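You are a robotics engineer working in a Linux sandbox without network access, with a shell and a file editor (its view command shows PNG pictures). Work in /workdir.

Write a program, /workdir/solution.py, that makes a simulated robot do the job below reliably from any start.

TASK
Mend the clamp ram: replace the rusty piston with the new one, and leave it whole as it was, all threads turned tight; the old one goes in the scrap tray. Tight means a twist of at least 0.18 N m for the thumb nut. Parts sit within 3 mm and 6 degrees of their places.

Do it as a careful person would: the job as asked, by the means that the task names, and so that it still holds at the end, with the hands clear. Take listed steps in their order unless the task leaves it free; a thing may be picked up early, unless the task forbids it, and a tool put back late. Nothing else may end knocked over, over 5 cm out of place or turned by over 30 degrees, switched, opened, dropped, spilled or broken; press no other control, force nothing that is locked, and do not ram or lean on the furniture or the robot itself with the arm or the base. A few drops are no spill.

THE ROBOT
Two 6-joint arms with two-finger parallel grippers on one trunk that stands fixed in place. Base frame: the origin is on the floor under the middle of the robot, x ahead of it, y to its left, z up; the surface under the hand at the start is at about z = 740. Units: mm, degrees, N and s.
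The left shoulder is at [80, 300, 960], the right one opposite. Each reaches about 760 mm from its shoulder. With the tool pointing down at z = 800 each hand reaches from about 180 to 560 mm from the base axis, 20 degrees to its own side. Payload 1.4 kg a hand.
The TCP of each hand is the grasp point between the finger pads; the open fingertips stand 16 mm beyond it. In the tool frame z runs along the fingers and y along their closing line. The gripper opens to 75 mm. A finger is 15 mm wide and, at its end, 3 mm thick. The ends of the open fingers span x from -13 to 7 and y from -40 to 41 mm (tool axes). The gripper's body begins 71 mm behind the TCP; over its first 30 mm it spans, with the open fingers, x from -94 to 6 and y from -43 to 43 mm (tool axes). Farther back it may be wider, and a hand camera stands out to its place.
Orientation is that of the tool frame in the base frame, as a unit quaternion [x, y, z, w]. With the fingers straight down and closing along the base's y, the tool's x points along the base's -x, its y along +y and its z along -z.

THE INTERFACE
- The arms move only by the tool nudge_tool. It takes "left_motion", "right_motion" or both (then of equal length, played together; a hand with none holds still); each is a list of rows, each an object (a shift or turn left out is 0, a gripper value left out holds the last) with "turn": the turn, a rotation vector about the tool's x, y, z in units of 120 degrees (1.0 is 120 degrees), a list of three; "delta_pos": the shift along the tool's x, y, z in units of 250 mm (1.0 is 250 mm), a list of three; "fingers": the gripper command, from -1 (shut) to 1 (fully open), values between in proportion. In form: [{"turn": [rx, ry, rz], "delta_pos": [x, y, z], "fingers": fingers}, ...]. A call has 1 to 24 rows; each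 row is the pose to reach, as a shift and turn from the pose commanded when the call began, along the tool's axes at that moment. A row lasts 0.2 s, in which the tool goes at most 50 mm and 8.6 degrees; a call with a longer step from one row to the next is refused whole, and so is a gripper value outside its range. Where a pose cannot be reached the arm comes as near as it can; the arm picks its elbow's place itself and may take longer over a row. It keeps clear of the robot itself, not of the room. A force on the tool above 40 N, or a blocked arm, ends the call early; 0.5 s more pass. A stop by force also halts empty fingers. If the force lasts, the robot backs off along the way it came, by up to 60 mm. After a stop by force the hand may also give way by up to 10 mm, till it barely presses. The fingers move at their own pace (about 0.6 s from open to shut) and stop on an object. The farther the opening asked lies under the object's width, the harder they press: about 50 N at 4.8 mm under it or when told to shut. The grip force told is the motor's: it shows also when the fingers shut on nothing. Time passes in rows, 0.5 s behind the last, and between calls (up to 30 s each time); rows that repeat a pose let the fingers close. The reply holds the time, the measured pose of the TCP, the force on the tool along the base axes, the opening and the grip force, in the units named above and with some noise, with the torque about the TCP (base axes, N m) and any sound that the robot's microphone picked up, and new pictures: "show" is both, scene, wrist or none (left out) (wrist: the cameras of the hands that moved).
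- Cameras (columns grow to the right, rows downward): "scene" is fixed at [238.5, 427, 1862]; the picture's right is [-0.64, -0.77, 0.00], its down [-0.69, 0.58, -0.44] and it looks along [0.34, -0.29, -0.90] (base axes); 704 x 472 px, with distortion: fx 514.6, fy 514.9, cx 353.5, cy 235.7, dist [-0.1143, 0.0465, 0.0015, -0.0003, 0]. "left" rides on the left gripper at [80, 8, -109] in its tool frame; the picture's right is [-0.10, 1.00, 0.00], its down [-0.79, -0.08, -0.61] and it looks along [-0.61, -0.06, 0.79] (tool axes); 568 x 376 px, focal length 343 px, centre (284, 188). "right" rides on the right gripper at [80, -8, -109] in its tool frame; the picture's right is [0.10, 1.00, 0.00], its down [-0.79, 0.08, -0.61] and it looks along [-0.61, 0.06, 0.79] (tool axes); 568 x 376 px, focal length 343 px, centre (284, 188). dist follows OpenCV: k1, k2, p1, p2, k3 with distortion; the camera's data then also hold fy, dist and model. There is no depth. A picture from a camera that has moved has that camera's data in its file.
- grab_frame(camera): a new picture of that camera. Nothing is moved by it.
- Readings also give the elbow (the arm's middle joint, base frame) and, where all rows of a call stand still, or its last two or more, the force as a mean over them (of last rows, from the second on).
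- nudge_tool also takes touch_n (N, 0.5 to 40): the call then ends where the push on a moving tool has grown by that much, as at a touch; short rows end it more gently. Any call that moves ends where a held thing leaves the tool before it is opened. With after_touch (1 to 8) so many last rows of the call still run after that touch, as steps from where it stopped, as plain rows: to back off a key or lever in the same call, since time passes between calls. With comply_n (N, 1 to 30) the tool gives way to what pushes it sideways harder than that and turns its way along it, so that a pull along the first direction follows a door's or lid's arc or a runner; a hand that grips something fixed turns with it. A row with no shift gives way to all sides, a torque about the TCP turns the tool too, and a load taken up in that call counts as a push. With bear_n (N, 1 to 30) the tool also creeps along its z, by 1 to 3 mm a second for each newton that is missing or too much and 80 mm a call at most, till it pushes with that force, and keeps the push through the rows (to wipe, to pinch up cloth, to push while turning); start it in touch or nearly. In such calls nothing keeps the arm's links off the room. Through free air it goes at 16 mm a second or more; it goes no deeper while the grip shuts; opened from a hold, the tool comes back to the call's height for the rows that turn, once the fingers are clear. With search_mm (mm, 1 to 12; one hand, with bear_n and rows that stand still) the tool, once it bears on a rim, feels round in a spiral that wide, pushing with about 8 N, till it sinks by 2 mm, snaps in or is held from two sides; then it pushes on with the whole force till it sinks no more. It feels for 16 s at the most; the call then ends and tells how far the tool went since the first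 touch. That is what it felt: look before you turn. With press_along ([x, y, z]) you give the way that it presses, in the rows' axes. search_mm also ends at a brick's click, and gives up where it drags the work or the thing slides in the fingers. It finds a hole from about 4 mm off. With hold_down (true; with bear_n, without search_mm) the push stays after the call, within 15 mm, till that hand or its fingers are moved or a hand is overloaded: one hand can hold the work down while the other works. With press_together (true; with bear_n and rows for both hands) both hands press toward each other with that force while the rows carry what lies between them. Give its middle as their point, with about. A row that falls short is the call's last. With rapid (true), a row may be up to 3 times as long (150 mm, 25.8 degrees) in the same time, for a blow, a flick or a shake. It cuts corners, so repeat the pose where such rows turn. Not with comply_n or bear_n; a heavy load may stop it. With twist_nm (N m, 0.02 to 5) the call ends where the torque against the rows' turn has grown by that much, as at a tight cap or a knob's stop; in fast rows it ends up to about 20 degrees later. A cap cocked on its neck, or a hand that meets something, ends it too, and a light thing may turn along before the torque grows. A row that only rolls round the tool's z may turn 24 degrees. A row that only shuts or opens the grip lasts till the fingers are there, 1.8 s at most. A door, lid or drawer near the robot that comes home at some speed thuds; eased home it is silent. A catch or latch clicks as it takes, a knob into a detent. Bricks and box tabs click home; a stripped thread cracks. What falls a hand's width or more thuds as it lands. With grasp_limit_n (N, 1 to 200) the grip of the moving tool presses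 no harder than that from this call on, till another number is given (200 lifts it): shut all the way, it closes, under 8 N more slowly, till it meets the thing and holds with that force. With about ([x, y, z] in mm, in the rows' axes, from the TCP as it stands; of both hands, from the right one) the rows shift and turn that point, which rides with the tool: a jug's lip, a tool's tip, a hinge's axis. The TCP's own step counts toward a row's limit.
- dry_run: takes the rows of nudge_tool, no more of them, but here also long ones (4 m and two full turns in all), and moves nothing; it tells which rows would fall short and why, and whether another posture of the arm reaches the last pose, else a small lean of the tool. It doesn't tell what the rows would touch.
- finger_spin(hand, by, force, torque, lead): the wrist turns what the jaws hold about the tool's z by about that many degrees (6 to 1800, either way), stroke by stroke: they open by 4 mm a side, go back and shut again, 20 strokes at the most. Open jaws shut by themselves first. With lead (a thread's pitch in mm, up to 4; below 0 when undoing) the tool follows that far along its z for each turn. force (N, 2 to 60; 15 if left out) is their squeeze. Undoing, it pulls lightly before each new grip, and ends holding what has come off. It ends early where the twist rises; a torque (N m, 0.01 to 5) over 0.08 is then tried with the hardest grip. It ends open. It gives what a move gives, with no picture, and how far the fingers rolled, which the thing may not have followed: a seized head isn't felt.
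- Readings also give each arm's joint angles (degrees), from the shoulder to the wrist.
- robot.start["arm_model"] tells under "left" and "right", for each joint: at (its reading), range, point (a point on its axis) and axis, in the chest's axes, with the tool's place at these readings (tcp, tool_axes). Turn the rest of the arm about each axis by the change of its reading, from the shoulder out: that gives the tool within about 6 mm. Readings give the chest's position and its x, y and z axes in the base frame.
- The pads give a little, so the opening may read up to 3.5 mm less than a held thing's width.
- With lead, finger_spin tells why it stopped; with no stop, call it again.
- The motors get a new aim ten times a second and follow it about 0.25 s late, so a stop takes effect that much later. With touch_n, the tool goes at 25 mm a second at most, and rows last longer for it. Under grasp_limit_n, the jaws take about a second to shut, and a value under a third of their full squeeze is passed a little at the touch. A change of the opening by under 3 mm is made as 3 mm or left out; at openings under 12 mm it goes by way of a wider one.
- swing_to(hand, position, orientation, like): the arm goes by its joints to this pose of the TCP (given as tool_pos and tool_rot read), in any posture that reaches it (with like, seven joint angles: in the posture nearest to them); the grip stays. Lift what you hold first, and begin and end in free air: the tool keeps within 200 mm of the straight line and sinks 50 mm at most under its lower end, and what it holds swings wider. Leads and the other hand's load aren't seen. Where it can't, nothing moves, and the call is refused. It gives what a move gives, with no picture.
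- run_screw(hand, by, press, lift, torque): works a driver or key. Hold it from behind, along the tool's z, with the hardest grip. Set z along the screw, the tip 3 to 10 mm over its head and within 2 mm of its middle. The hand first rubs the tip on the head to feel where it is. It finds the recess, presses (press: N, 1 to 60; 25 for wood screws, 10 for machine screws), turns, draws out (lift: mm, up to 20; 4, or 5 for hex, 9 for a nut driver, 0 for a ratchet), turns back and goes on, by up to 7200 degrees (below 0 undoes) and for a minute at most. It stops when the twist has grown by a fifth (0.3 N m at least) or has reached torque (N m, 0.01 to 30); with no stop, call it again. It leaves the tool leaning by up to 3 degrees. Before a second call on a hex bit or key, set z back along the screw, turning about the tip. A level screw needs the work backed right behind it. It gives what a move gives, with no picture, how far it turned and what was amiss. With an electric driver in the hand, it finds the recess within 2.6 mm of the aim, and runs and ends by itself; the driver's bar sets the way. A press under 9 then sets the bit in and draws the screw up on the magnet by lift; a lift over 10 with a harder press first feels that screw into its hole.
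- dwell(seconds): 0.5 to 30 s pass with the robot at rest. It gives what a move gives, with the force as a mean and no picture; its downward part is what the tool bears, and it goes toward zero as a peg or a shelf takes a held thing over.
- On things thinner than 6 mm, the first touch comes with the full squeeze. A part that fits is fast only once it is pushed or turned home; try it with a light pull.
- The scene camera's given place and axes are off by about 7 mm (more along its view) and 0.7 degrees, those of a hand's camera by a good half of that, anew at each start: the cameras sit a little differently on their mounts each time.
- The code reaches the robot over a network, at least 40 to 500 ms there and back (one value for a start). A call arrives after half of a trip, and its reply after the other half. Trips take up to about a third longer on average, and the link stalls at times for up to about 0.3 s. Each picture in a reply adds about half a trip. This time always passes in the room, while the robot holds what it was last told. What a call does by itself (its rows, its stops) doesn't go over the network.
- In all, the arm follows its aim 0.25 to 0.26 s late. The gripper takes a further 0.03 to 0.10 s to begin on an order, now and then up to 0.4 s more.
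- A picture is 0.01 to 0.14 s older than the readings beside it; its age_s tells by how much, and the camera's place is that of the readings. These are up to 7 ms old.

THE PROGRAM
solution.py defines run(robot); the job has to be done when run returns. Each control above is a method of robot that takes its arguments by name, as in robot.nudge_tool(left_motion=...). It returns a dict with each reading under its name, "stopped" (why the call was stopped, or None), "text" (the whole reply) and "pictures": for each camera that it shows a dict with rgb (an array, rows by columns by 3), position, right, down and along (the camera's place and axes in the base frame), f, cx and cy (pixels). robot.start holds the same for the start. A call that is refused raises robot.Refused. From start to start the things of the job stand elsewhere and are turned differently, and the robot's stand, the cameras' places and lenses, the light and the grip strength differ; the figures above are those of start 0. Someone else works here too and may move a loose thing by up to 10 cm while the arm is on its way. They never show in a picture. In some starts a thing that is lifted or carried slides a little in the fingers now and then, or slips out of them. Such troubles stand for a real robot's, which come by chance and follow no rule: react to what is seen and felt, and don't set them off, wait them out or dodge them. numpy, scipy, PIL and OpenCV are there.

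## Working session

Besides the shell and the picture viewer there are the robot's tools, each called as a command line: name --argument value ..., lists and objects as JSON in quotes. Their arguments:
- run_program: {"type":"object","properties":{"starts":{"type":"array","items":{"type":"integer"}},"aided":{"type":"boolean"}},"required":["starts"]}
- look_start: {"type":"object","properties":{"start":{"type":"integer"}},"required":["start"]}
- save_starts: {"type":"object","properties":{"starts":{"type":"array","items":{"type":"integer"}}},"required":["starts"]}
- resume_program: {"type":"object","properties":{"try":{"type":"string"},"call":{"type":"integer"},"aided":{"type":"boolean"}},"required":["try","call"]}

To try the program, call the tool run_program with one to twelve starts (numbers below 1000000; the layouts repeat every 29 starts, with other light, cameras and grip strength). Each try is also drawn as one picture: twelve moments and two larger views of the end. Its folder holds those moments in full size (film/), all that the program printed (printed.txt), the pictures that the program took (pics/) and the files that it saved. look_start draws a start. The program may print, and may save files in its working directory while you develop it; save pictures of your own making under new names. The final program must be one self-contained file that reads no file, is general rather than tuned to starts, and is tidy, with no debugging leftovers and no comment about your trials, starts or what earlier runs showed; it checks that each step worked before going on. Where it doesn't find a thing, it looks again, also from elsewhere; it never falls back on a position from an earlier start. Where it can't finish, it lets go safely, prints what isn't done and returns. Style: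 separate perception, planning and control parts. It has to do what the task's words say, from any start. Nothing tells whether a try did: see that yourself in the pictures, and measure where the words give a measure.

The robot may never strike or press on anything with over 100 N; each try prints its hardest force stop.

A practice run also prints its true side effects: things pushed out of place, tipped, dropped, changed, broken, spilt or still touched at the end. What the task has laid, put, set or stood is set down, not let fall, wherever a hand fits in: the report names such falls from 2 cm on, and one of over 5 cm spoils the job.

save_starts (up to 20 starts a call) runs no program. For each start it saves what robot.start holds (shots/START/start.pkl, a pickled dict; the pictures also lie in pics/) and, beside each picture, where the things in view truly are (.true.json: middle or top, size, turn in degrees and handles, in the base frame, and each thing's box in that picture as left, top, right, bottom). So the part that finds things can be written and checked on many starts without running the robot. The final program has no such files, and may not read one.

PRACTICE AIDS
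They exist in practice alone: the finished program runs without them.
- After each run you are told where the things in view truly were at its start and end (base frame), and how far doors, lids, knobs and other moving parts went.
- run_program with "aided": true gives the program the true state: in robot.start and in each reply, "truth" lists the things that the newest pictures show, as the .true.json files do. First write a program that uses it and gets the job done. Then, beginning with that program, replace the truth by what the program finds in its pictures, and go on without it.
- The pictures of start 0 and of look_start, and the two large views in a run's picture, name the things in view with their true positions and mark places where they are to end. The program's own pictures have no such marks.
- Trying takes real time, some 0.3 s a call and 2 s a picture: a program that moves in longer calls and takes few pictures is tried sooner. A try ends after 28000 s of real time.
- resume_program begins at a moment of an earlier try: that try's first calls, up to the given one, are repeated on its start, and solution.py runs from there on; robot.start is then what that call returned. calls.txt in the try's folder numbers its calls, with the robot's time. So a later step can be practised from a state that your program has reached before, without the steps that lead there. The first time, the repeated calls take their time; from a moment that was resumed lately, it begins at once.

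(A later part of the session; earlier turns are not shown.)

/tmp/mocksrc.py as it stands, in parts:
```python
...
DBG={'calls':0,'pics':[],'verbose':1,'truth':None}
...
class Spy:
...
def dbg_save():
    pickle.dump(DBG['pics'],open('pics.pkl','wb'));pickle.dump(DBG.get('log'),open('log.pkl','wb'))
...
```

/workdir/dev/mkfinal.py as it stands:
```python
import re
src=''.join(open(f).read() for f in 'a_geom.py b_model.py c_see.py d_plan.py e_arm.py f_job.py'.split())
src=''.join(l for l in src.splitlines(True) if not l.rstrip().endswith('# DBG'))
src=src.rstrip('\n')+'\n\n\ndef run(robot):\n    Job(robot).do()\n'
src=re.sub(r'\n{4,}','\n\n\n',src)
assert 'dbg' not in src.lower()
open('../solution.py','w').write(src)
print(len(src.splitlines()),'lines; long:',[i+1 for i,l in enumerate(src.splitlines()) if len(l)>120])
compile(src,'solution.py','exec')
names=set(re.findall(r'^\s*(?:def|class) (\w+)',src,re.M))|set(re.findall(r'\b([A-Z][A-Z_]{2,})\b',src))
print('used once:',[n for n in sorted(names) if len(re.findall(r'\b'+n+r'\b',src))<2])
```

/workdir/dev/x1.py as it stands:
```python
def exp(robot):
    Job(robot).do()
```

```bash
cd /workdir/dev; grep -an "DONE\|Setback\|PICK\|PARK\|MISFIT\|INSERTED\|@@\|option" /tmp/m/9_12_2_1.txt | grep -av "@@ HIT" | cut -c1-170 | tail -60; grep -n "slip" mock.py | head -20
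```

```text
45:DONE find the ram 44.3 26.3
53:   option 0.0 [  50.22 -299.89    0.04] 90.07 0.89 322 0.99
59:   option 0.0 [  50.19 -299.76    0.09] 90.02 0.92 378 0.99
61:DONE find the scrap tray 49.1 54.6
69:   option 0.0 [150.19 206.05  -1.01] 0.05 0.99 242 0.94
75:   option 0.0 [149.29 205.91  -0.59] -0.06 0.94 264 0.97
77:DONE find the new piston 63.3 58.2
78:PICK rubber pad left -15.0 16.0 tilt 0.0
99:PARK [-10. 150.   0.] 0.0
120:DONE take off the rubber pad 89.7 58.2
166:PICK left thumb nut left 90.0 0.0 tilt 0.0
188:PARK [-10. 230.   0.] 0.0
205:DONE take off the left thumb nut 210.1 58.2
254:PICK right thumb nut left -75.0 16.0 tilt 0.0
275:PARK [ 70. 130.   0.] 0.0
296:DONE take off the right thumb nut 326.6 58.2
297:PICK ram head left -90.0 32.0 tilt 0.0
315:@@ slip ram head 174 -> [114.2   23.23   0.  ] 0
319:Setback: the ram head slipped out of the fingers
342:   option 0.0 [83.56 54.64 -0.69] 91.75 0.34 44 0.46
344:   option 0.0 [131.41  54.27   0.99] 104.45 0.1 14 0.52
350:   option 0.0 [106.11   8.84  -0.14] 134.88 0.24 7 0.58
352:   option 0.0 [131.55  40.04   0.05] 137.16 0.09 4 0.49
354:   option 0.0 [102.3   49.11  -0.43] 140.87 0.09 2 0.81
360:   option 0.0 [114.24  23.24   0.03] -0.7 1.0 229 0.99
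366:   option 0.0 [114.14  23.3    0.05] -0.6 1.0 188 1.0
368:DONE take off the ram head 374.8 361.7
377:PICK rusty piston right 45.0 50.0 tilt 0.0
399:Setback: the rusty piston slipped out of the fingers
420:PICK rusty piston right 45.0 50.0 tilt 0.0
471:DONE put the rusty piston in the scrap tray 412.0 459.1
474:PICK new piston left 14.94 32.0 tilt 0.0
543:   INSERTED [0.03 0.04 0.04 0.06 0.03]
552:DONE fit the new piston 514.6 493.0
553:Setback: no hand can get at the ram head
565:   option 0.0 [114.1   23.27   0.15] -0.77 1.0 214 0.99
571:   option 0.0 [114.28  23.13  -0.18] -0.69 1.0 209 1.0
573:Setback: no hand can get at the ram head
581:   option 0.0 [114.3   23.19  -0.08] -0.69 1.0 207 0.99
587:   option 0.0 [114.21  23.27  -0.07] -0.65 1.0 208 1.0
589:Setback: no hand can get at the ram head
597:   option 0.0 [114.14  23.19   0.03] -0.72 1.0 204 0.99
603:   option 0.0 [114.3   23.18  -0.13] -0.64 1.0 208 1.0
605:Setback: no hand can get at the ram head
613:   option 0.0 [113.96  23.19   0.27] -0.78 1.0 204 0.99
619:   option 0.0 [114.3   23.08  -0.2 ] -0.71 1.0 209 1.0
621:Setback: no hand can get at the ram head
629:   option 0.0 [114.06  23.15   0.13] -0.77 1.0 204 0.99
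635:   option 0.0 [114.28  23.19  -0.06] -0.63 1.0 209 1.0
637:Setback: no hand can get at the ram head
645:   option 0.0 [114.26  23.15  -0.1 ] -0.71 1.0 204 0.99
651:   option 0.0 [114.2   23.22  -0.  ] -0.67 1.0 208 1.0
653:Setback: no hand can get at the ram head
1:# mock.py layout seed slips moves [only-part] : offline stand-in for the robot
12:    def __init__(s,lay,seed,slips,moves,only):
22:        s.slips,s.moves,s.only=slips,moves,only;s.notes={}
37:    def let_go(s,h,slip=False):
42:        if low>6 and not slip: s.note('FALL',p.name,'',round(low))
45:        if slip: print('@@ slip',p.name,round(low),'->',p.pose[:3,3],round(tilt_of(p.pose)))
93:                s.slipat=s.rng.integers(1,7) if s.slips and (not s.only or s.only in p.name) and s.rng.random()<(0.2 if not s.only else 0.6) else -1
106:        slip=-1
108:            s.slipat-=1
109:            if s.slipat==0: slip=s.rng.integers(len(rows));s.slips-=1
115:            if i==slip: s.let_go(h,True);s.w[h]=0;return s.reply('the held thing left the tool')
144:    lay,seed,slips,moves=map(int,sys.argv[1:5]);M=Mock(lay,seed,slips,moves,sys.argv[5] if len(sys.argv)>5 else '');t=time.time();R=Spy(M)
```

```bash
cd /workdir/dev; cat > x0q.py <<'E'
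import builtins
_LOG=[]
def print(*a,**k):
    s=' '.join(str(x) for x in a);_LOG.append(s)
    if s.startswith(('Setback','Not done','The ram')): builtins.print(s[:200])
def run(robot):
    robot=Spy(robot);DBG['truth']=robot.start.get('truth')
    try: exp(robot)
    finally:
        dbg_save();open('log.txt','w').write('\n'.join(_LOG)+'\n')
E
sh mk.sh x0q.py x1.py; mkdir -p v35; cp a_geom.py b_model.py c_see.py d_plan.py e_arm.py f_job.py v35/; python3 -c "
import py_compile;py_compile.compile('/workdir/solution.py',doraise=True)"; for n in 118 119 120 122 123 126 127 130 131 134 135 136; do echo -n "$n:$((n%29)) "; done
```

```text
118:2 119:3 120:4 122:6 123:7 126:10 127:11 130:14 131:15 134:18 135:19 136:20 
```

run_program --starts '[118,119,120,122,123,126,127,130,131,134]'

```text
start 118: the program ran to its end; ended at 1023 s after 463 calls; force stops 0; side effects: none; picture: runs/035_start118/film.png
truly, at the start (base frame, mm): new piston middle [381.0, 267.0, 816.0], turned 61.0 degrees; ram head middle [385.0, 110.0, 852.0], turned -90.0 degrees; rubber pad middle [385.0, 110.0, 908.0], turned -90.0 degrees; thumb nut middle [385.0, 155.0, 871.0], turned -90.0 degrees; thumb nut middle [385.0, 65.0, 871.0], turned -90.0 degrees; ram scrap top [435.0, -190.0, 756.0], turned -90.0 degrees; scrap tray middle [435.0, -190.0, 767.0], turned -90.0 degrees; ram barrel middle [385.0, 110.0, 815.0], turned -90.0 degrees; ram kit board middle [455.0, 110.0, 752.0], turned -90.0 degrees; ram leaflet middle [738.0, 479.0, 873.0], turned -85.0 degrees
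truly, at the end (base frame, mm): new piston middle [385.0, 110.0, 846.0], turned 120.0 degrees; ram head middle [385.0, 110.0, 852.0], turned -90.0 degrees; rubber pad middle [384.0, 110.0, 908.0], turned -105.0 degrees; thumb nut middle [385.0, 155.0, 871.0], turned 102.0 degrees; thumb nut middle [385.0, 65.0, 871.0], turned -28.0 degrees; rusty piston middle [438.0, -188.0, 820.0], turned -135.0 degrees; ram scrap top [435.0, -190.0, 756.0], turned -90.0 degrees; scrap tray middle [435.0, -190.0, 767.0], turned -90.0 degrees; ram barrel middle [385.0, 110.0, 815.0], turned -90.0 degrees; ram kit board middle [455.0, 110.0, 752.0], turned -90.0 degrees
The ram is mended.

start 119: the program ran to its end; ended at 1109 s after 560 calls; force stops 0; side effects: none; picture: runs/035_start119/film.png
truly, at the start (base frame, mm): new piston middle [464.0, 341.0, 816.0], turned 48.0 degrees; ram head middle [435.0, 110.0, 852.0], turned -90.0 degrees; rubber pad middle [435.0, 110.0, 908.0], turned -90.0 degrees; thumb nut middle [435.0, 155.0, 871.0], turned -90.0 degrees; thumb nut middle [435.0, 65.0, 871.0], turned -90.0 degrees; rusty piston middle [435.0, 110.0, 846.0], turned -90.0 degrees; ram scrap top [485.0, -190.0, 756.0], turned -90.0 degrees; scrap tray middle [485.0, -190.0, 767.0], turned -90.0 degrees; ram barrel middle [435.0, 110.0, 815.0], turned -90.0 degrees; ram kit board middle [505.0, 110.0, 752.0], turned -90.0 degrees; ram leaflet middle [793.0, 430.0, 873.0], turned -88.0 degrees
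truly, at the end (base frame, mm): new piston middle [436.0, 109.0, 846.0], turned 11.0 degrees; ram head middle [435.0, 110.0, 853.0], turned -91.0 degrees; rubber pad middle [435.0, 110.0, 913.0], turned -105.0 degrees; thumb nut middle [436.0, 155.0, 872.0], turned -161.0 degrees; thumb nut middle [435.0, 65.0, 871.0], turned -95.0 degrees; rusty piston middle [493.0, -188.0, 820.0], turned -121.0 degrees; ram scrap top [485.0, -190.0, 756.0], turned -90.0 degrees; scrap tray middle [485.0, -190.0, 767.0], turned -90.0 degrees; ram barrel middle [435.0, 110.0, 815.0], turned -90.0 degrees; ram kit board middle [505.0, 110.0, 752.0], turned -90.0 degrees
Setback: the rubber pad is not seen in its place
Setback: the rubber pad is not seen in its place
Setback: the rubber pad is not seen in its place
Setback: the rubber pad is not seen in its place
Setback: the rubber pad is not seen in its place
Setback: the rubber pad is not seen in its place
Setback: the rubber pad is not seen in its place
Not done: check the ram

start 120: the program ran to its end; ended at 1076 s after 563 calls; force stops 0; side effects: none; picture: runs/035_start120/film.png
truly, at the start (base frame, mm): new piston middle [446.0, 345.0, 816.0], turned -125.0 degrees; ram head middle [435.0, 110.0, 852.0], turned -90.0 degrees; rubber pad middle [435.0, 110.0, 908.0], turned -90.0 degrees; thumb nut middle [435.0, 155.0, 871.0], turned -90.0 degrees; thumb nut middle [435.0, 65.0, 871.0], turned -90.0 degrees; ram scrap top [485.0, -190.0, 756.0], turned -90.0 degrees; scrap tray middle [485.0, -190.0, 767.0], turned -90.0 degrees; ram barrel middle [435.0, 110.0, 815.0], turned -90.0 degrees; ram kit board middle [505.0, 110.0, 752.0], turned -90.0 degrees; ram leaflet middle [797.0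, 449.0, 873.0], turned -88.0 degrees
truly, at the end (base frame, mm): new piston middle [435.0, 109.0, 846.0], turned -171.0 degrees; ram head middle [435.0, 110.0, 853.0], turned 89.0 degrees; rubber pad middle [435.0, 109.0, 908.0], turned -31.0 degrees; thumb nut middle [436.0, 155.0, 872.0], turned -47.0 degrees; thumb nut middle [435.0, 65.0, 871.0], turned 66.0 degrees; rusty piston middle [490.0, -186.0, 820.0], turned -120.0 degrees; ram scrap top [485.0, -190.0, 756.0], turned -90.0 degrees; scrap tray middle [485.0, -190.0, 767.0], turned -90.0 degrees; ram barrel middle [435.0, 110.0, 815.0], turned -90.0 degrees; ram kit board middle [505.0, 110.0, 752.0], turned -90.0 degrees
Setback: the ram head is not where it was
The ram is mended.

start 122: the program ran to its end; ended at 1006 s after 511 calls; force stops 0; side effects: none; picture: runs/035_start122/film.png
truly, at the start (base frame, mm): new piston middle [531.0, 249.0, 816.0], turned -172.0 degrees; ram head middle [485.0, 110.0, 852.0], turned -90.0 degrees; rubber pad middle [485.0, 110.0, 908.0], turned -90.0 degrees; thumb nut middle [485.0, 155.0, 871.0], turned -90.0 degrees; thumb nut middle [485.0, 65.0, 871.0], turned -90.0 degrees; rusty piston middle [485.0, 110.0, 846.0], turned -90.0 degrees; ram scrap top [535.0, -190.0, 756.0], turned -90.0 degrees; scrap tray middle [535.0, -190.0, 767.0], turned -90.0 degrees; ram barrel middle [485.0, 110.0, 815.0], turned -90.0 degrees; ram kit board middle [555.0, 110.0, 752.0], turned -90.0 degrees
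truly, at the end (base frame, mm): new piston middle [485.0, 110.0, 846.0], turned 154.0 degrees; ram head middle [485.0, 110.0, 853.0], turned -91.0 degrees; rubber pad middle [485.0, 110.0, 908.0], turned -59.0 degrees; thumb nut middle [485.0, 155.0, 872.0], turned -102.0 degrees; thumb nut middle [485.0, 65.0, 871.0], turned 6.0 degrees; rusty piston middle [545.0, -185.0, 820.0], turned -120.0 degrees; ram scrap top [535.0, -190.0, 756.0], turned -90.0 degrees; ram barrel middle [485.0, 110.0, 815.0], turned -90.0 degrees; scrap tray middle [535.0, -190.0, 767.0], turned -90.0 degrees; ram kit board middle [555.0, 110.0, 752.0], turned -90.0 degrees
The ram is mended.

start 123: the program ran to its end; ended at 951 s after 514 calls; force stops 0; side effects: none; picture: runs/035_start123/film.png
truly, at the start (base frame, mm): new piston middle [445.0, 220.0, 816.0], turned 91.0 degrees; ram head middle [435.0, 10.0, 852.0], turned -90.0 degrees; rubber pad middle [435.0, 10.0, 908.0], turned -90.0 degrees; thumb nut middle [435.0, 55.0, 871.0], turned -90.0 degrees; thumb nut middle [435.0, -35.0, 871.0], turned -90.0 degrees; rusty piston middle [435.0, 10.0, 846.0], turned -90.0 degrees; ram scrap top [485.0, -290.0, 756.0], turned -90.0 degrees; scrap tray middle [485.0, -290.0, 767.0], turned -90.0 degrees; ram barrel middle [435.0, 10.0, 815.0], turned -90.0 degrees; ram kit board middle [505.0, 10.0, 752.0], turned -90.0 degrees; ram leaflet middle [800.0, 362.0, 873.0], turned -95.0 degrees
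truly, at the end (base frame, mm): new piston middle [436.0, 10.0, 846.0], turned 69.0 degrees; ram head middle [435.0, 10.0, 853.0], turned -90.0 degrees; rubber pad middle [435.0, 10.0, 908.0], turned -88.0 degrees; thumb nut middle [435.0, 55.0, 871.0], turned 25.0 degrees; thumb nut middle [435.0, -35.0, 872.0], turned 69.0 degrees; rusty piston middle [482.0, -288.0, 820.0], turned -118.0 degrees; ram scrap top [485.0, -290.0, 756.0], turned -90.0 degrees; scrap tray middle [485.0, -290.0, 767.0], turned -90.0 degrees
The ram is mended.

start 126: the program ran to its end; ended at 1062 s after 511 calls; force stops 0; side effects: none; picture: runs/035_start126/film.png
truly, at the start (base frame, mm): new piston middle [567.0, 155.0, 816.0], turned 2.0 degrees; ram head middle [435.0, 110.0, 852.0], turned -90.0 degrees; rubber pad middle [435.0, 110.0, 908.0], turned -90.0 degrees; thumb nut middle [435.0, 155.0, 871.0], turned -90.0 degrees; thumb nut middle [435.0, 65.0, 871.0], turned -90.0 degrees; rusty piston middle [435.0, 110.0, 846.0], turned -90.0 degrees; ram scrap top [485.0, -190.0, 756.0], turned -90.0 degrees; scrap tray middle [485.0, -190.0, 767.0], turned -90.0 degrees; ram barrel middle [435.0, 110.0, 815.0], turned -90.0 degrees; ram kit board middle [505.0, 110.0, 752.0], turned -90.0 degrees; ram leaflet middle [795.0, 369.0, 873.0], turned -96.0 degrees
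truly, at the end (base frame, mm): new piston middle [436.0, 110.0, 846.0], turned -3.0 degrees; ram head middle [435.0, 110.0, 853.0], turned -91.0 degrees; rubber pad middle [435.0, 110.0, 908.0], turned -90.0 degrees; thumb nut middle [436.0, 155.0, 872.0], turned -117.0 degrees; thumb nut middle [435.0, 65.0, 871.0], turned -14.0 degrees; rusty piston middle [491.0, -188.0, 820.0], turned -120.0 degrees; ram scrap top [485.0, -190.0, 756.0], turned -90.0 degrees; scrap tray middle [485.0, -190.0, 767.0], turned -90.0 degrees; ram barrel middle [435.0, 110.0, 815.0], turned -90.0 degrees; ram kit board middle [505.0, 110.0, 752.0], turned -90.0 degrees
Setback: the right thumb nut slipped out of the fingers
The ram is mended.

start 127: the program ran to its end; ended at 1028 s after 464 calls; force stops 0; side effects: none; picture: runs/035_start127/film.png
truly, at the start (base frame, mm): new piston middle [329.0, 282.0, 816.0], turned -12.0 degrees; ram head middle [385.0, 160.0, 852.0], turned -90.0 degrees; rubber pad middle [385.0, 160.0, 908.0], turned -90.0 degrees; thumb nut middle [385.0, 205.0, 871.0], turned -90.0 degrees; thumb nut middle [385.0, 115.0, 871.0], turned -90.0 degrees; ram scrap top [435.0, -140.0, 756.0], turned -90.0 degrees; ram barrel middle [385.0, 160.0, 815.0], turned -90.0 degrees; ram kit board middle [455.0, 160.0, 752.0], turned -90.0 degrees; scrap tray middle [435.0, -140.0, 767.0], turned -90.0 degrees; ram leaflet middle [749.0, 458.0, 873.0], turned -95.0 degrees
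truly, at the end (base frame, mm): new piston middle [386.0, 161.0, 846.0], turned -42.0 degrees; ram head middle [385.0, 161.0, 853.0], turned -91.0 degrees; rubber pad middle [386.0, 161.0, 908.0], turned -120.0 degrees; thumb nut middle [385.0, 205.0, 872.0], turned 168.0 degrees; thumb nut middle [385.0, 115.0, 871.0], turned 23.0 degrees; rusty piston middle [437.0, -141.0, 820.0], turned -112.0 degrees; ram scrap top [435.0, -140.0, 756.0], turned -90.0 degrees; ram barrel middle [385.0, 160.0, 815.0], turned -90.0 degrees; ram kit board middle [455.0, 160.0, 752.0], turned -90.0 degrees; scrap tray middle [435.0, -140.0, 767.0], turned -90.0 degrees
The ram is mended.

start 130: the program ran to its end; ended at 1030 s after 549 calls; force stops 0; side effects: none; picture: runs/035_start130/film.png
truly, at the start (base frame, mm): new piston middle [501.0, 216.0, 816.0], turned -117.0 degrees; ram head middle [435.0, 60.0, 852.0], turned -90.0 degrees; rubber pad middle [435.0, 60.0, 908.0], turned -90.0 degrees; thumb nut middle [435.0, 105.0, 871.0], turned -90.0 degrees; thumb nut middle [435.0, 15.0, 871.0], turned -90.0 degrees; ram scrap top [485.0, -240.0, 756.0], turned -90.0 degrees; scrap tray middle [485.0, -240.0, 767.0], turned -90.0 degrees; ram barrel middle [435.0, 60.0, 815.0], turned -90.0 degrees; ram kit board middle [505.0, 60.0, 752.0], turned -90.0 degrees; ram leaflet middle [794.0, 377.0, 873.0], turned -87.0 degrees
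truly, at the end (base frame, mm): new piston middle [435.0, 59.0, 846.0], turned -139.0 degrees; ram head middle [435.0, 60.0, 853.0], turned -91.0 degrees; rubber pad middle [435.0, 60.0, 909.0], turned -30.0 degrees; thumb nut middle [436.0, 105.0, 872.0], turned 135.0 degrees; thumb nut middle [435.0, 15.0, 871.0], turned -67.0 degrees; rusty piston middle [486.0, -240.0, 820.0], turned -134.0 degrees; ram scrap top [485.0, -240.0, 756.0], turned -90.0 degrees; scrap tray middle [485.0, -240.0, 767.0], turned -90.0 degrees; ram barrel middle [435.0, 60.0, 815.0], turned -90.0 degrees
The ram is mended.

start 131: the program ran to its end; ended at 1053 s after 551 calls; force stops 0; side effects: none; picture: runs/035_start131/film.png
truly, at the start (base frame, mm): new piston middle [464.0, 206.0, 816.0], turned -41.0 degrees; ram head middle [435.0, 60.0, 852.0], turned -90.0 degrees; rubber pad middle [435.0, 60.0, 908.0], turned -90.0 degrees; thumb nut middle [435.0, 105.0, 871.0], turned -90.0 degrees; thumb nut middle [435.0, 15.0, 871.0], turned -90.0 degrees; rusty piston middle [435.0, 60.0, 846.0], turned -90.0 degrees; ram scrap top [485.0, -240.0, 756.0], turned -90.0 degrees; scrap tray middle [485.0, -240.0, 767.0], turned -90.0 degrees; ram barrel middle [435.0, 60.0, 815.0], turned -90.0 degrees; ram kit board middle [505.0, 60.0, 752.0], turned -90.0 degrees; ram leaflet middle [801.0, 358.0, 873.0], turned -89.0 degrees
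truly, at the end (base frame, mm): new piston middle [435.0, 60.0, 846.0], turned -57.0 degrees; ram head middle [436.0, 59.0, 852.0], turned -90.0 degrees; rubber pad middle [435.0, 60.0, 908.0], turned -75.0 degrees; thumb nut middle [435.0, 105.0, 872.0], turned 173.0 degrees; thumb nut middle [435.0, 15.0, 871.0], turned -34.0 degrees; rusty piston middle [486.0, -238.0, 820.0], turned -118.0 degrees; ram scrap top [486.0, -240.0, 756.0], turned -90.0 degrees; scrap tray middle [486.0, -240.0, 767.0], turned -90.0 degrees; ram barrel middle [435.0, 60.0, 815.0], turned -90.0 degrees
The ram is mended.

start 134: the program ran to its end; ended at 1144 s after 541 calls; force stops 0; side effects: none; picture: runs/035_start134/film.png
truly, at the start (base frame, mm): new piston middle [579.0, 261.0, 816.0], turned 110.0 degrees; ram head middle [485.0, 160.0, 852.0], turned -90.0 degrees; rubber pad middle [485.0, 160.0, 908.0], turned -90.0 degrees; thumb nut middle [485.0, 205.0, 871.0], turned -90.0 degrees; thumb nut middle [485.0, 115.0, 871.0], turned -90.0 degrees; rusty piston middle [485.0, 160.0, 846.0], turned -90.0 degrees; ram scrap top [535.0, -140.0, 756.0], turned -90.0 degrees; ram barrel middle [485.0, 160.0, 815.0], turned -90.0 degrees; scrap tray middle [535.0, -140.0, 767.0], turned -90.0 degrees; ram kit board middle [555.0, 160.0, 752.0], turned -90.0 degrees
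truly, at the end (base frame, mm): new piston middle [486.0, 160.0, 846.0], turned 89.0 degrees; ram head middle [485.0, 160.0, 853.0], turned -91.0 degrees; rubber pad middle [486.0, 160.0, 908.0], turned -17.0 degrees; thumb nut middle [486.0, 205.0, 872.0], turned -133.0 degrees; thumb nut middle [485.0, 115.0, 871.0], turned -69.0 degrees; rusty piston middle [547.0, -133.0, 820.0], turned -121.0 degrees; ram scrap top [535.0, -140.0, 756.0], turned -90.0 degrees; ram barrel middle [485.0, 160.0, 815.0], turned -90.0 degrees; scrap tray middle [535.0, -140.0, 767.0], turned -90.0 degrees; ram kit board middle [555.0, 160.0, 752.0], turned -90.0 degrees
Setback: the rubber pad is not where it was
Setback: the left thumb nut is not seen in its place
The ram is mended.
```

```bash
cd /workdir/runs/035_start119; ls; n=$(grep -an "DONE tighten" log.txt | cut -d: -f1); tail -n +$n log.txt | grep -av "sag \[" | cut -c1-190 | head -110
```

```text
calls.txt
ck_1.pkl
ck_10.pkl
ck_11.pkl
ck_12.pkl
ck_13.pkl
ck_14.pkl
ck_2.pkl
ck_3.pkl
ck_4.pkl
ck_5.pkl
ck_6.pkl
ck_7.pkl
ck_8.pkl
ck_9.pkl
film
film.png
log.pkl
log.txt
pics
pics.pkl
printed.txt
solution.py
DONE tighten the thumb nuts 887.1 542.0
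CHECKPOINT 2 call 457
PICK rubber pad left -0.14 8.0 tilt 0.0
[458] 891.3 l nudge 16   p [-84.8 158.2 171.2] F [-0.1 -0.2  2.1] Tz 0.03 w 36.8 0.2  
[459]   fit ram 0.73 481 [0.43 0.29 0.32 0.08 0.09 0.11]
   sight left [ 0.32  0.29 -1.07 -0.3  -0.18 -0.33]
[459]   fit rubber pad 0.91 71 [0.88 0.21 1.61 0.57 0.54 9.97]
[460] 894.4 l nudge 8  55.4 p [-13.6 151.2  56.7] F [-1.8  0.8  1.8] Tz -0.02 w 55.7 0.1  
[461]   fit ram 0.68 181 [0.29 0.23 0.31 0.17 0.11 0.15]
   sight left [-0.23 -0.97 -0.49 -0.29 -0.28  0.01]
[461]   fit rubber pad 0.97 98 [0.35 0.09 0.54 0.39 0.36 9.94]
      settle [ 0.59  0.02 -0.01  0.23  0.13  0.35]
[462] 896.9 l nudge 6   p [-14.9 150.2  22.4] F [ 4.4 -0.8 -0. ] Tz -0.02 w 55.7 0.1  
[463]   fit ram 0.62 100 [0.58 0.5  0.89 0.46 0.25 0.27]
   sight left [ 0.85 -2.74 -1.51  0.27 -0.58  0.76]
[463]   fit rubber pad 0.96 101 [0.33 0.07 0.38 0.36 0.34 9.96]
      settle [ 1.48 -0.3   3.23  0.   -0.22 -0.42]
[464] 898.1 l nudge 1   p [-15.1 150.   22.5] F [ 0.1  0.3 -2.1] Tz -0.05 w 55.7 0.1  
      settle [ 1.32 -0.04  2.71  0.04 -0.17 -0.44]
[465] 899.0 l nudge 1   p [-14.7 151.7  23.4] F [-0.5  0.7 -2.9] Tz 0.03 w 55.7 0.0  
      settle [ 1.01 -0.28  1.85  0.03 -0.07 -0.17]
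[466] 902.5 l nudge 6 {'grasp_limit_n': 10} 0 p [-12.8 150.8  26.4] F [ 1.2 -0.2  0.5] Tz 0.05 w 31.7 9.6  
[467] 904.1 l nudge 5   p [-14.5 151.2  41. ] F [-0.6 -0.  -2.5] Tz -0.01 w 31.7 9.4  
   lift lag [ 0.36  0.27  0.49  0.14 -0.19 -0.06] drift [-1.74  0.18 14.34  0.04  0.41 -0.01]
[468]   fit ram 0.65 156 [0.34 0.44 0.76 0.27 0.17 0.2 ]
   sight left [-0.45 -0.4  -0.94 -0.14 -0.4   0.15]
[468]   fit rubber pad 0.39 20 [0.84 0.26 1.45 0.62 1.15 1.01]
[468]   fit rubber pad 0.48 27 [1.42 0.3  2.82 0.66 2.61 0.99]
[468]   fit rubber pad 0.95 69 [0.84 0.18 1.46 0.49 0.73 0.99]
[468]   fit rubber pad 0.44 26 [1.36 0.31 2.65 0.7  2.02 0.97]
[468]   fit rubber pad 0.91 65 [0.61 0.14 1.07 0.53 0.62 0.99]
   hold change True [ 1.92 -0.37 -8.14  0.32  1.79 -0.04]
[469] 908.4 l nudge 14   p [ -7.5   3.1 212.3] F [0.8 0.8 0.7] Tz 0.07 w 31.7 10.0  
[470]   fit ram 0.65 277 [0.24 0.21 0.3  0.09 0.09 0.11]
   sight left [ 0.76  1.03 -0.08  0.06  0.2   0.07]
[470]   fit rubber pad 0.95 67 [0.65 0.15 1.08 0.37 0.52 1.  ]
   hold change True [ 0.27 -0.22 -0.11 -0.08 -0.26 -0.01]
[471]   fit ram 0.65 278 [0.24 0.21 0.3  0.08 0.09 0.11]
   sight left [0.24 0.04 0.01 0.03 0.04 0.02]
[471]   fit rubber pad 0.95 68 [0.57 0.15 0.94 0.34 0.46 1.02]
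   hold change True [ 0.08 -0.05 -0.05 -0.01 -0.07 -0.  ]
      settle [  0.71  -0.82 -13.87   0.16   0.21  -0.  ]
[472] 911.0 l nudge 2   p [ -4.4   3.7 201.3] F [-0.6  0.8  1.4] Tz 0.06 w 31.7 9.8  
      settle [-1.62  0.48 -3.07  0.23  0.36  0.04]
[473] 911.8 l nudge 1   p [ -5.8   4.1 195.8] F [-1.2  1.6 -0. ] Tz 0.05 w 31.7 9.2  
      settle [ 0.02 -0.    2.7  -0.08 -0.33  0.13]
[474]   fit ram 0.68 287 [0.2  0.2  0.26 0.08 0.08 0.1 ]
   sight left [ 0.18 -0.28 -0.18  0.07 -0.    0.04]
[474]   fit rubber pad 0.8 58 [0.54 0.15 0.89 0.33 0.46 1.04]
   hold change True [-0.09 -0.   -0.04  0.04  0.11 -0.  ]
      settle [-0.03 -0.15 -0.4  -0.14 -0.4  -0.  ]
[475] 914.6 l nudge 7   p [ -6.3   4.2 184.7] F [ 6.8 -1.6  4.1] Tz 0.02 w 31.7 9.0  
   lower [-0.15 -0.16 -5.    0.32 -0.49] lag [-0.34 -0.    6.23]
[476] 916.4 l nudge 6   p [ -6.6   4.7 183.2] F [-0.2 -0.3  6.1] Tz 0.04 w 31.7 9.5  
   lower [-0.04 -0.16  7.73 -0.68 -1.41] lag [-0.68  0.49 17.47]
[477] 917.2 l nudge 1   p [ -6.2   4.2 183.4] F [-4.7  1.9  4.4] Tz 0.04 w 31.7 9.3  
[478] 920.2 l nudge 12   p [ -6.3   3.8 183.5] F [-0.2 -0.5  6.1] Tz -0.04 w 31.7 9.9  
   wiggle 1.3 [-0.61 -0.79  7.69  0.   -0.13]
[479] 921.0 l nudge 1   p [ -5.8   5.1 183.3] F [-2.2  1.1  5.3] Tz -0.06 w 31.7 9.7  
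[480] 924.1 l nudge 12   p [ -7.5   3.6 182.4] F [ 4.8 -2.   6.6] Tz -0.03 w 31.7 9.5  
   wiggle 2.3 [-1.67 -0.31  6.61 -0.06  0.35]
[481] 924.9 l nudge 1   p [ -7.1   4.4 182.2] F [ 2.9 -1.   6. ] Tz -0.01 w 31.7 9.4  
[482] 928.1 l nudge 12   p [ -7.    4.4 175.9] F [ 6.  -3.6  5.5] Tz -0.04 w 33.0 12.0  
   wiggle 3.3 [-1.37  0.18  0.06  0.24  0.5 ]
[483] 929.1 l nudge 2   p [ -7.2   4.4 176.2] F [ 2.8 -0.8 -0.3] Tz 0.02 w 33.0 11.6  
[484]   fit ram 0.68 302 [0.18 0.17 0.24 0.08 0.07 0.1 ]
   sight left [-0.7  -0.62  0.13  0.04 -0.   -0.02]
[484]   fit rubber pad 0.36 25 [0.59 0.22 0.98 0.37 0.61 1.06]
[484]   fit rubber pad 0.88 66 [0.45 0.17 0.66 0.66 0.49 0.99]
[484]   fit rubber pad 0.75 60 [0.84 0.22 1.3  0.68 0.53 0.99]
[484]   fit rubber pad 0.37 25 [1.9  0.28 3.04 0.8  4.43 0.99]
[484]   fit rubber pad 0.88 66 [0.45 0.17 0.66 0.65 0.49 0.99]
   hold change True [  4.57  -2.13   4.72  -8.45 -15.93   0.33]
   INSERTED [  2.51  -1.78   5.25  11.07 -17.83]
[485] 932.5 l nudge 8   p [ -5.    0.7 175. ] F [-8.8  3.3  4.6] Tz -0.02 w 33.0 11.9  
   lower [ 1.8  -1.85  2.38 -3.76 -6.84] lag [-1.86 -1.69 21.92]
[486] 933.3 l nudge 1   p [ -4.    2.3 175. ] F [-6.   1.8  5. ] Tz -0.07 w 33.0 11.8  
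[487] 936.3 l nudge 12   p [ -4.6   2.1 174.7] F [ 8.  -3.2  9.2] Tz -0.1 w 33.0 12.1  
   wiggle 1.3 [ 1.28 -2.61  1.85 -3.36 -7.02]
[488] 937.4 l nudge 2   p [ -6.2   2.1 175.6] F [12.3 -5.3  3. ] Tz 0.02 w 33.0 12.2  
[489]   fit ram 0.63 261 [0.17 0.15 0.28 0.09 0.07 0.1 ]
   sight left [ 0.52  1.15 -0.14  0.14 -0.07  0.1 ]
[489]   fit rubber pad 0.86 65 [0.35 0.14 0.51 0.55 0.38 1.  ]
   hold change True [-0.08  0.1   0.15  0.2  -0.03  0.02]
   INSERTED [ 0.43 -0.93  2.71  5.54 -7.66]
[490] 941.0 l nudge 11   p [ -3.5   2.7 173.1] F [-0.2  0.3 12. ] Tz 0.04 w 33.0 12.0  
   lower [ 1.52 -1.35  0.62 -2.84 -6.41] lag [-0.61  0.35 35.11]
[491] 942.1 l nudge 2   p [ -3.3   2.  174.4] F [10.2 -4.4  5.4] Tz -0.02 w 33.0 12.3  
[492]   fit ram 0.62 257 [0.16 0.14 0.28 0.09 0.07 0.1 ]
   sight left [ 0.05 -0.64 -0.05 -0.07 -0.08 -0.08]
[492]   fit rubber pad 0.63 50 [0.35 0.14 0.49 0.54 0.47 1.02]
   hold change True [ 0.1  -0.14 -0.11  0.31  0.33  0.01]
   INSERTED [ 2.57 -1.91  1.76  5.01 -6.72]
[493] 944.0 l nudge 2   p [ -3.3   1.3 174.2] F [ 1.5 -1.   1.8] Tz -0.01 w 33.0 11.7  
[494] 945.2 l nudge 2 {'grasp_limit_n': 200} 55.4 p [ -0.7   0.1 171.8] F [ 4.3 -0.5  0.7] Tz -0.02 w 55.0 0.1  
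[495] 947.2 l nudge 7   p [ -4.2   1.3 213.4] F [-2.1  0.7 -1.6] Tz -0.05 w 55.0 0.1  
[496]   fit ram 0.6 260 [0.23 0.22 0.33 0.1  0.09 0.11]
   sight left [ 0.2   0.1  -0.04  0.05  0.1   0.35]
[496]   fit rubber pad 0.51 50 [0.51 0.38 0.77 0.74 0.76 1.  ]
[496]   fit rubber pad 0.51 50 [0.51 0.38 0.77 0.74 0.76 1.  ]
[496]   fit rubber pad 0.52 50 [0.53 0.39 0.81 0.74 0.78 1.  ]
[496]   fit rubber pad 0.52 50 [0.57 0.4  0.94 0.75 0.79 1.  ]
[496]   fit rubber pad 0.23 21 [0.75 0.49 1.63 0.8  0.95 1.  ]
[496]   fit rubber pad 0.11 9 [0.78 0.57 1.8  0.92 0.96 1.  ]
   LEVEL rubber pad 1.95
DONE fit the rubber pad 947.2 542.0
CHECKPOINT 1 call 496
[497] 952.6 l nudge 8   p [-97.4  46.9 263.3] F [ 5.6 -3.   2.6] Tz -0.02 w 55.0 0.0  
[498]   fit ram 0.64 425 [0.6  0.46 0.41 0.09 0.11 0.12]
   sight left [-1.    0.18  0.72 -0.05 -0.17 -0.19]
```

View /workdir/runs/035_start119/film.png

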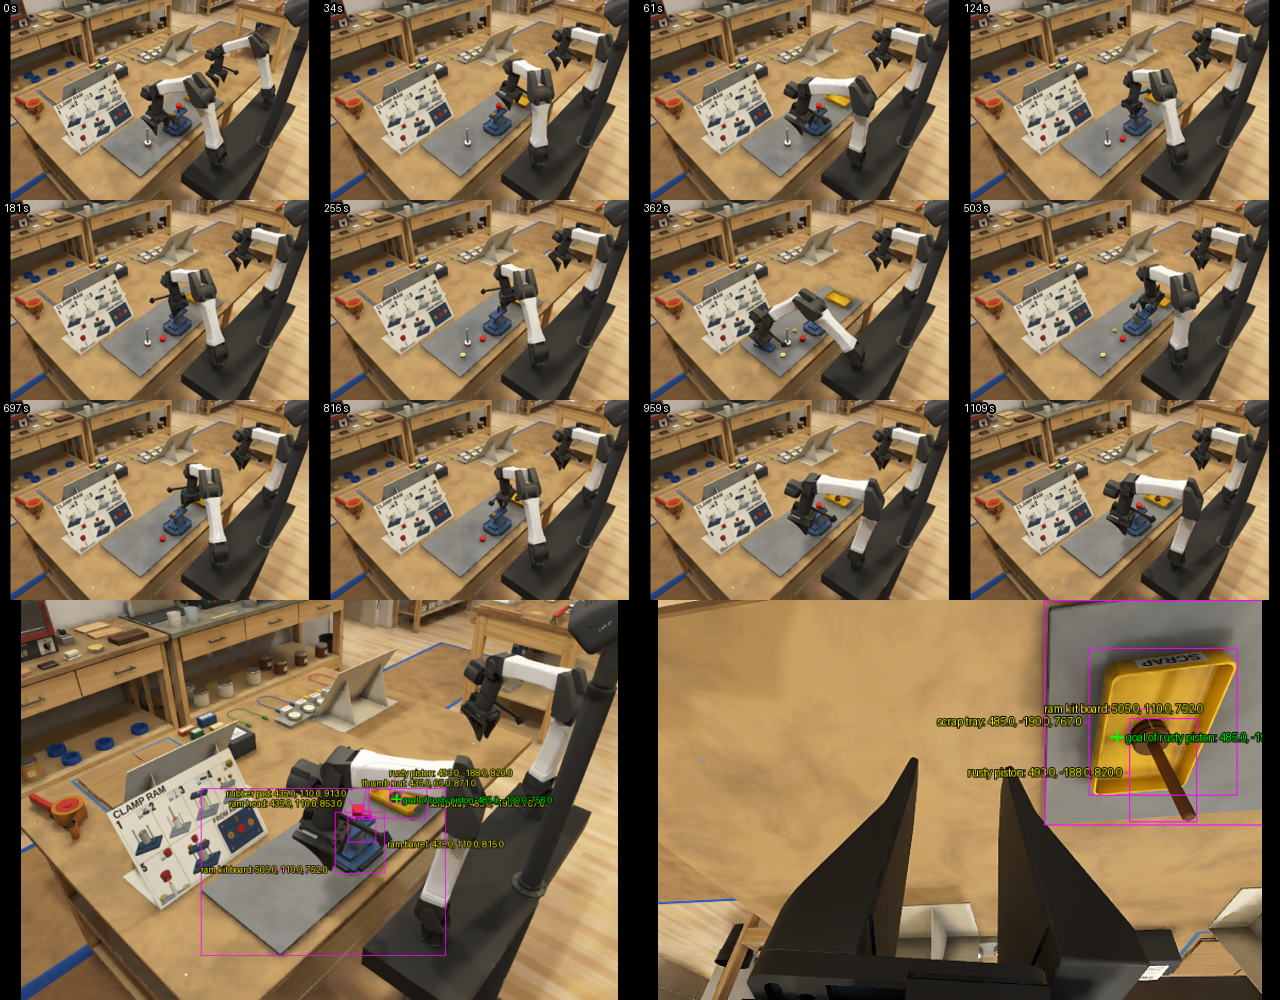

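```bash
cd /workdir/dev; cat ov.py | head -40; for r in ../runs/035*; do echo == $r; n=$(grep -an "DONE tighten" $r/log.txt | cut -d: -f1); tail -n +$n $r/log.txt | grep -a "hold change\|lower\|wiggle\|INSERTED\|LEVEL\|MISFIT\|PICK" | cut -c1-100 | awk '/hold change/{gsub(/[][]/," ");m=0;for(i=4;i<=NF;i++){v=$i<0?-$i:$i;if(v>m)m=v};if(m<1.5)next}1' | head -22; done
```

```text
# ov.py run scale cols crop(x0,y0,x1,y1 or -) n1 n2 ... : overlays (upright)
exec(open('a_geom.py').read()+open('b_model.py').read()+open('c_see.py').read())
import sys,pickle,glob,json
from mont import mont
run=f'../runs/{sys.argv[1]}';sc=float(sys.argv[2]);cols=int(sys.argv[3]);crop=sys.argv[4]
try: P={p['n']:p for p in pickle.load(open(run+'/pics.pkl','rb'))}
except Exception: P={}
files=sorted(f for f in glob.glob(run+'/pics/*.png') if not f.split('/')[-1].startswith('000') and 'scene' not in f)
ims=[];lab=[]
for a in sys.argv[5:]:
    n=int(a.rstrip('r'));p=P.get(n)
    n=min(P,key=lambda k:abs(k-n));p=P[n];f=files[len(files)-len(P)+sorted(P).index(n)]
    im=cv2.imread(f);d=json.load(open(f[:-3]+'json'));d['rgb']=im[...,::-1];pic=Picture(d)
    im=cv2.resize((255*(im/255)**.75).astype(np.uint8),None,fx=sc,fy=sc,interpolation=cv2.INTER_CUBIC)
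    if p and a[-1]!='r':
        if 'mount' in p: pic.hide_hand(p['mount'],p['opening'])
        last={f[0]:f for f in p['fits']}
        for k,(name,bodies,sh,fo) in enumerate(last.values()):
            B=[]
            for so,T in bodies:
                S=[]
                for r,c,h,col,bl in so:
                    s=Solid(r,c,h,(c[2]-h[2],c[2]+h[2]),col,bl);S.append(s)
                B.append((S,T))
            pts=visible_edges(pic,B,[],2.0/sc)[0]
            for u,v in np.round((pic.pixels(pts)+.5)*sc-.5).astype(int):
                if 0<=v<im.shape[0] and 0<=u<im.shape[1]: im[v,u]=[(0,255,0),(255,0,255),(0,255,255),(255,255,0)][k%4]
    if crop!='-':
        x0,y0,x1,y1=[int(int(v)*sc) for v in crop.split(',')];im=im[y0:y1,x0:x1]
    ims.append(im if 'scene' in f else np.ascontiguousarray(im[::-1,::-1]));lab.append(a)
mont(ims,'/tmp/a.png',cols,1.0,lab)
== ../runs/035_start118
PICK rubber pad left 14.85 0.0 tilt 0.0
   hold change True   3.24  0.95  0.43  0.14 -0.11 -0.   
   lower [  1.67  -0.41 -11.49   0.21   0.1 ] lag [ 1.79 -0.34  0.3 ]
   lower [ 1.7  -1.03 -2.94 -0.06 -0.61] lag [ 1.33 -1.    6.44]
   INSERTED [ 0.8  -0.25 -2.25  0.24  0.01]
   LEVEL rubber pad 0.32
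   LEVEL ram head 0
   LEVEL left thumb nut 0.38
   LEVEL right thumb nut 0
   LEVEL rubber pad 0
== ../runs/035_start119
PICK rubber pad left -0.14 8.0 tilt 0.0
   hold change True   1.92 -0.37 -8.14  0.32  1.79 -0.04 
   lower [-0.15 -0.16 -5.    0.32 -0.49] lag [-0.34 -0.    6.23]
   lower [-0.04 -0.16  7.73 -0.68 -1.41] lag [-0.68  0.49 17.47]
   wiggle 1.3 [-0.61 -0.79  7.69  0.   -0.13]
   wiggle 2.3 [-1.67 -0.31  6.61 -0.06  0.35]
   wiggle 3.3 [-1.37  0.18  0.06  0.24  0.5 ]
   hold change True    4.57  -2.13   4.72  -8.45 -15.93   0.33 
   INSERTED [  2.51  -1.78   5.25  11.07 -17.83]
   lower [ 1.8  -1.85  2.38 -3.76 -6.84] lag [-1.86 -1.69 21.92]
   wiggle 1.3 [ 1.28 -2.61  1.85 -3.36 -7.02]
   INSERTED [ 0.43 -0.93  2.71  5.54 -7.66]
   lower [ 1.52 -1.35  0.62 -2.84 -6.41] lag [-0.61  0.35 35.11]
   INSERTED [ 2.57 -1.91  1.76  5.01 -6.72]
   LEVEL rubber pad 1.95
   LEVEL ram head 0
   LEVEL left thumb nut 0.41
   LEVEL right thumb nut 0
   LEVEL rubber pad 5.47
   LEVEL rubber pad 4.05
   LEVEL rubber pad 3.81
   LEVEL ram head 0
== ../runs/035_start120
PICK rubber pad left -0.22 0.0 tilt 0.0
   hold change True   1.93  0.06 -1.04  0.18  0.07 -0.   
   lower [ -0.65  -0.47 -12.     0.2    0.24] lag [-0.2   0.28 -0.51]
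   lower [-0.19 -0.71 -2.49 -0.1  -0.17] lag [0.16 0.3  7.24]
   hold change True  -0.8  -1.05  2.17 -0.19 -0.69  0.04 
   INSERTED [-0.86 -1.35  0.12  0.26 -1.11]
   LEVEL rubber pad 0
   LEVEL ram head 0
   LEVEL left thumb nut 0.99
   LEVEL right thumb nut 0
   LEVEL rubber pad 0
== ../runs/035_start122
PICK rubber pad left 0.33 8.0 tilt 0.0
   hold change True   2.79  0.16  0.53  0.49  0.21 -0.08 
   lower [  1.82  -0.4  -12.94  -0.12   0.17] lag [ 1.79 -0.91 -1.07]
   lower [ 2.52 -0.85 -3.15 -0.28 -0.44] lag [ 2.3  -0.8   6.79]
   INSERTED [ 2.73 -1.3   1.3   0.41 -1.09]
   LEVEL rubber pad 0.41
   LEVEL ram head 0
   LEVEL left thumb nut 0
   LEVEL right thumb nut 0
   LEVEL rubber pad 0.1
== ../runs/035_start123
PICK rubber pad right 15.53 16.0 tilt 0.0
   lower [ 1.23  1.19 -5.87  0.79 -0.32] lag [0.82 1.02 5.24]
   lower [ 1.63  1.39 -2.44  0.6  -0.92] lag [1.2  1.12 7.42]
   INSERTED [ 1.44  0.95 -1.29  0.89 -0.51]
   LEVEL rubber pad 0.64
   LEVEL ram head 0
   LEVEL left thumb nut 0.13
   LEVEL right thumb nut 0
   LEVEL rubber pad 0.09
== ../runs/035_start126
PICK rubber pad left 0.37 8.0 tilt 0.0
   hold change True   1.87 -0.03  0.56  0.19  0.32 -0.03 
   lower [  1.13  -1.19 -10.72  -0.21  -0.06] lag [ 1.18 -1.11  0.52]
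   lower [ 1.64 -1.46 -2.19 -0.37 -0.58] lag [ 1.43 -1.2   7.61]
   INSERTED [ 1.53 -1.13 -1.87  0.57 -0.91]
   LEVEL rubber pad 0.22
   LEVEL ram head 0
   LEVEL left thumb nut 0.27
   LEVEL right thumb nut 0
   LEVEL rubber pad 0
== ../runs/035_start127
PICK rubber pad left -0.11 0.0 tilt 0.0
   hold change True   3.3  -0.02  0.9   0.46  0.03 -0.01 
   lower [  1.25  -0.26 -10.01  -0.03  -0.22] lag [ 1.02 -0.41  0.91]
   lower [ 1.91 -0.79 -2.43 -0.35 -0.31] lag [ 1.71 -0.77  7.52]
   INSERTED [ 0.93  0.12 -1.32 -0.13 -0.01]
   LEVEL rubber pad 0
   LEVEL ram head 0
   LEVEL left thumb nut 0.98
   LEVEL right thumb nut 0.08
   LEVEL rubber pad 0
== ../runs/035_start130
PICK rubber pad left -0.02 8.0 tilt 0.0
   hold change True   1.53  0.35 -0.29  0.49  0.06 -0.06 
   lower [  1.64  -1.39 -10.28   0.37  -0.66] lag [ 1.47 -1.11  0.64]
   lower [ 2.4  -1.98 -3.02 -0.63 -1.1 ] lag [ 1.88 -1.68  6.82]
   INSERTED [ 1.88 -1.38 -2.31  1.12 -1.77]
   LEVEL rubber pad 0.46
   LEVEL ram head 0
   LEVEL left thumb nut 0.23
   LEVEL right thumb nut 0
   LEVEL rubber pad 0
== ../runs/035_start131
PICK rubber pad left 0.15 8.0 tilt 0.0
   hold change True   2.64  0.2  -0.02  0.39  0.29 -0.06 
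   lower [ 0.78 -0.96 -9.99  0.19 -0.12] lag [ 0.81 -0.82  1.24]
   lower [ 0.82 -0.9  -2.61 -0.13 -0.43] lag [ 0.79 -0.6   7.35]
   INSERTED [ 0.61 -0.85 -2.05  0.45 -0.24]
   LEVEL rubber pad 0.34
   LEVEL ram head 0
   LEVEL left thumb nut 0.07
   LEVEL right thumb nut 0
   LEVEL rubber pad 0
== ../runs/035_start134
PICK rubber pad left 0.2 8.0 tilt 0.0
PICK rubber pad left -89.99 32.0 tilt 0.0
   hold change True  -0.17 -2.19  1.43 -0.26  0.    0.   
   lower [ 2.67 -0.39 -8.66  0.37 -0.76] lag [2.59 0.22 2.22]
   lower [ 5.4  -1.15 -1.9  -0.5  -1.26] lag [ 4.89 -1.11  7.88]
   INSERTED [ 4.65 -1.78 -1.34  0.72 -0.75]
   LEVEL rubber pad 0
   LEVEL ram head 0
   LEVEL left thumb nut None
   LEVEL right thumb nut 0.09
   LEVEL rubber pad 0
   LEVEL left thumb nut None
   LEVEL left thumb nut None
   LEVEL ram head 0
   LEVEL left thumb nut None
   LEVEL right thumb nut 0.15
   LEVEL rubber pad 0.04
   LEVEL left thumb nut None
   LEVEL left thumb nut 0
```

```bash
cd /workdir/dev; python3 ov.py 035_start119 3 4 200,120,330,250 463 468 474 484 489 492 496 498
```

```text
(no output)
```

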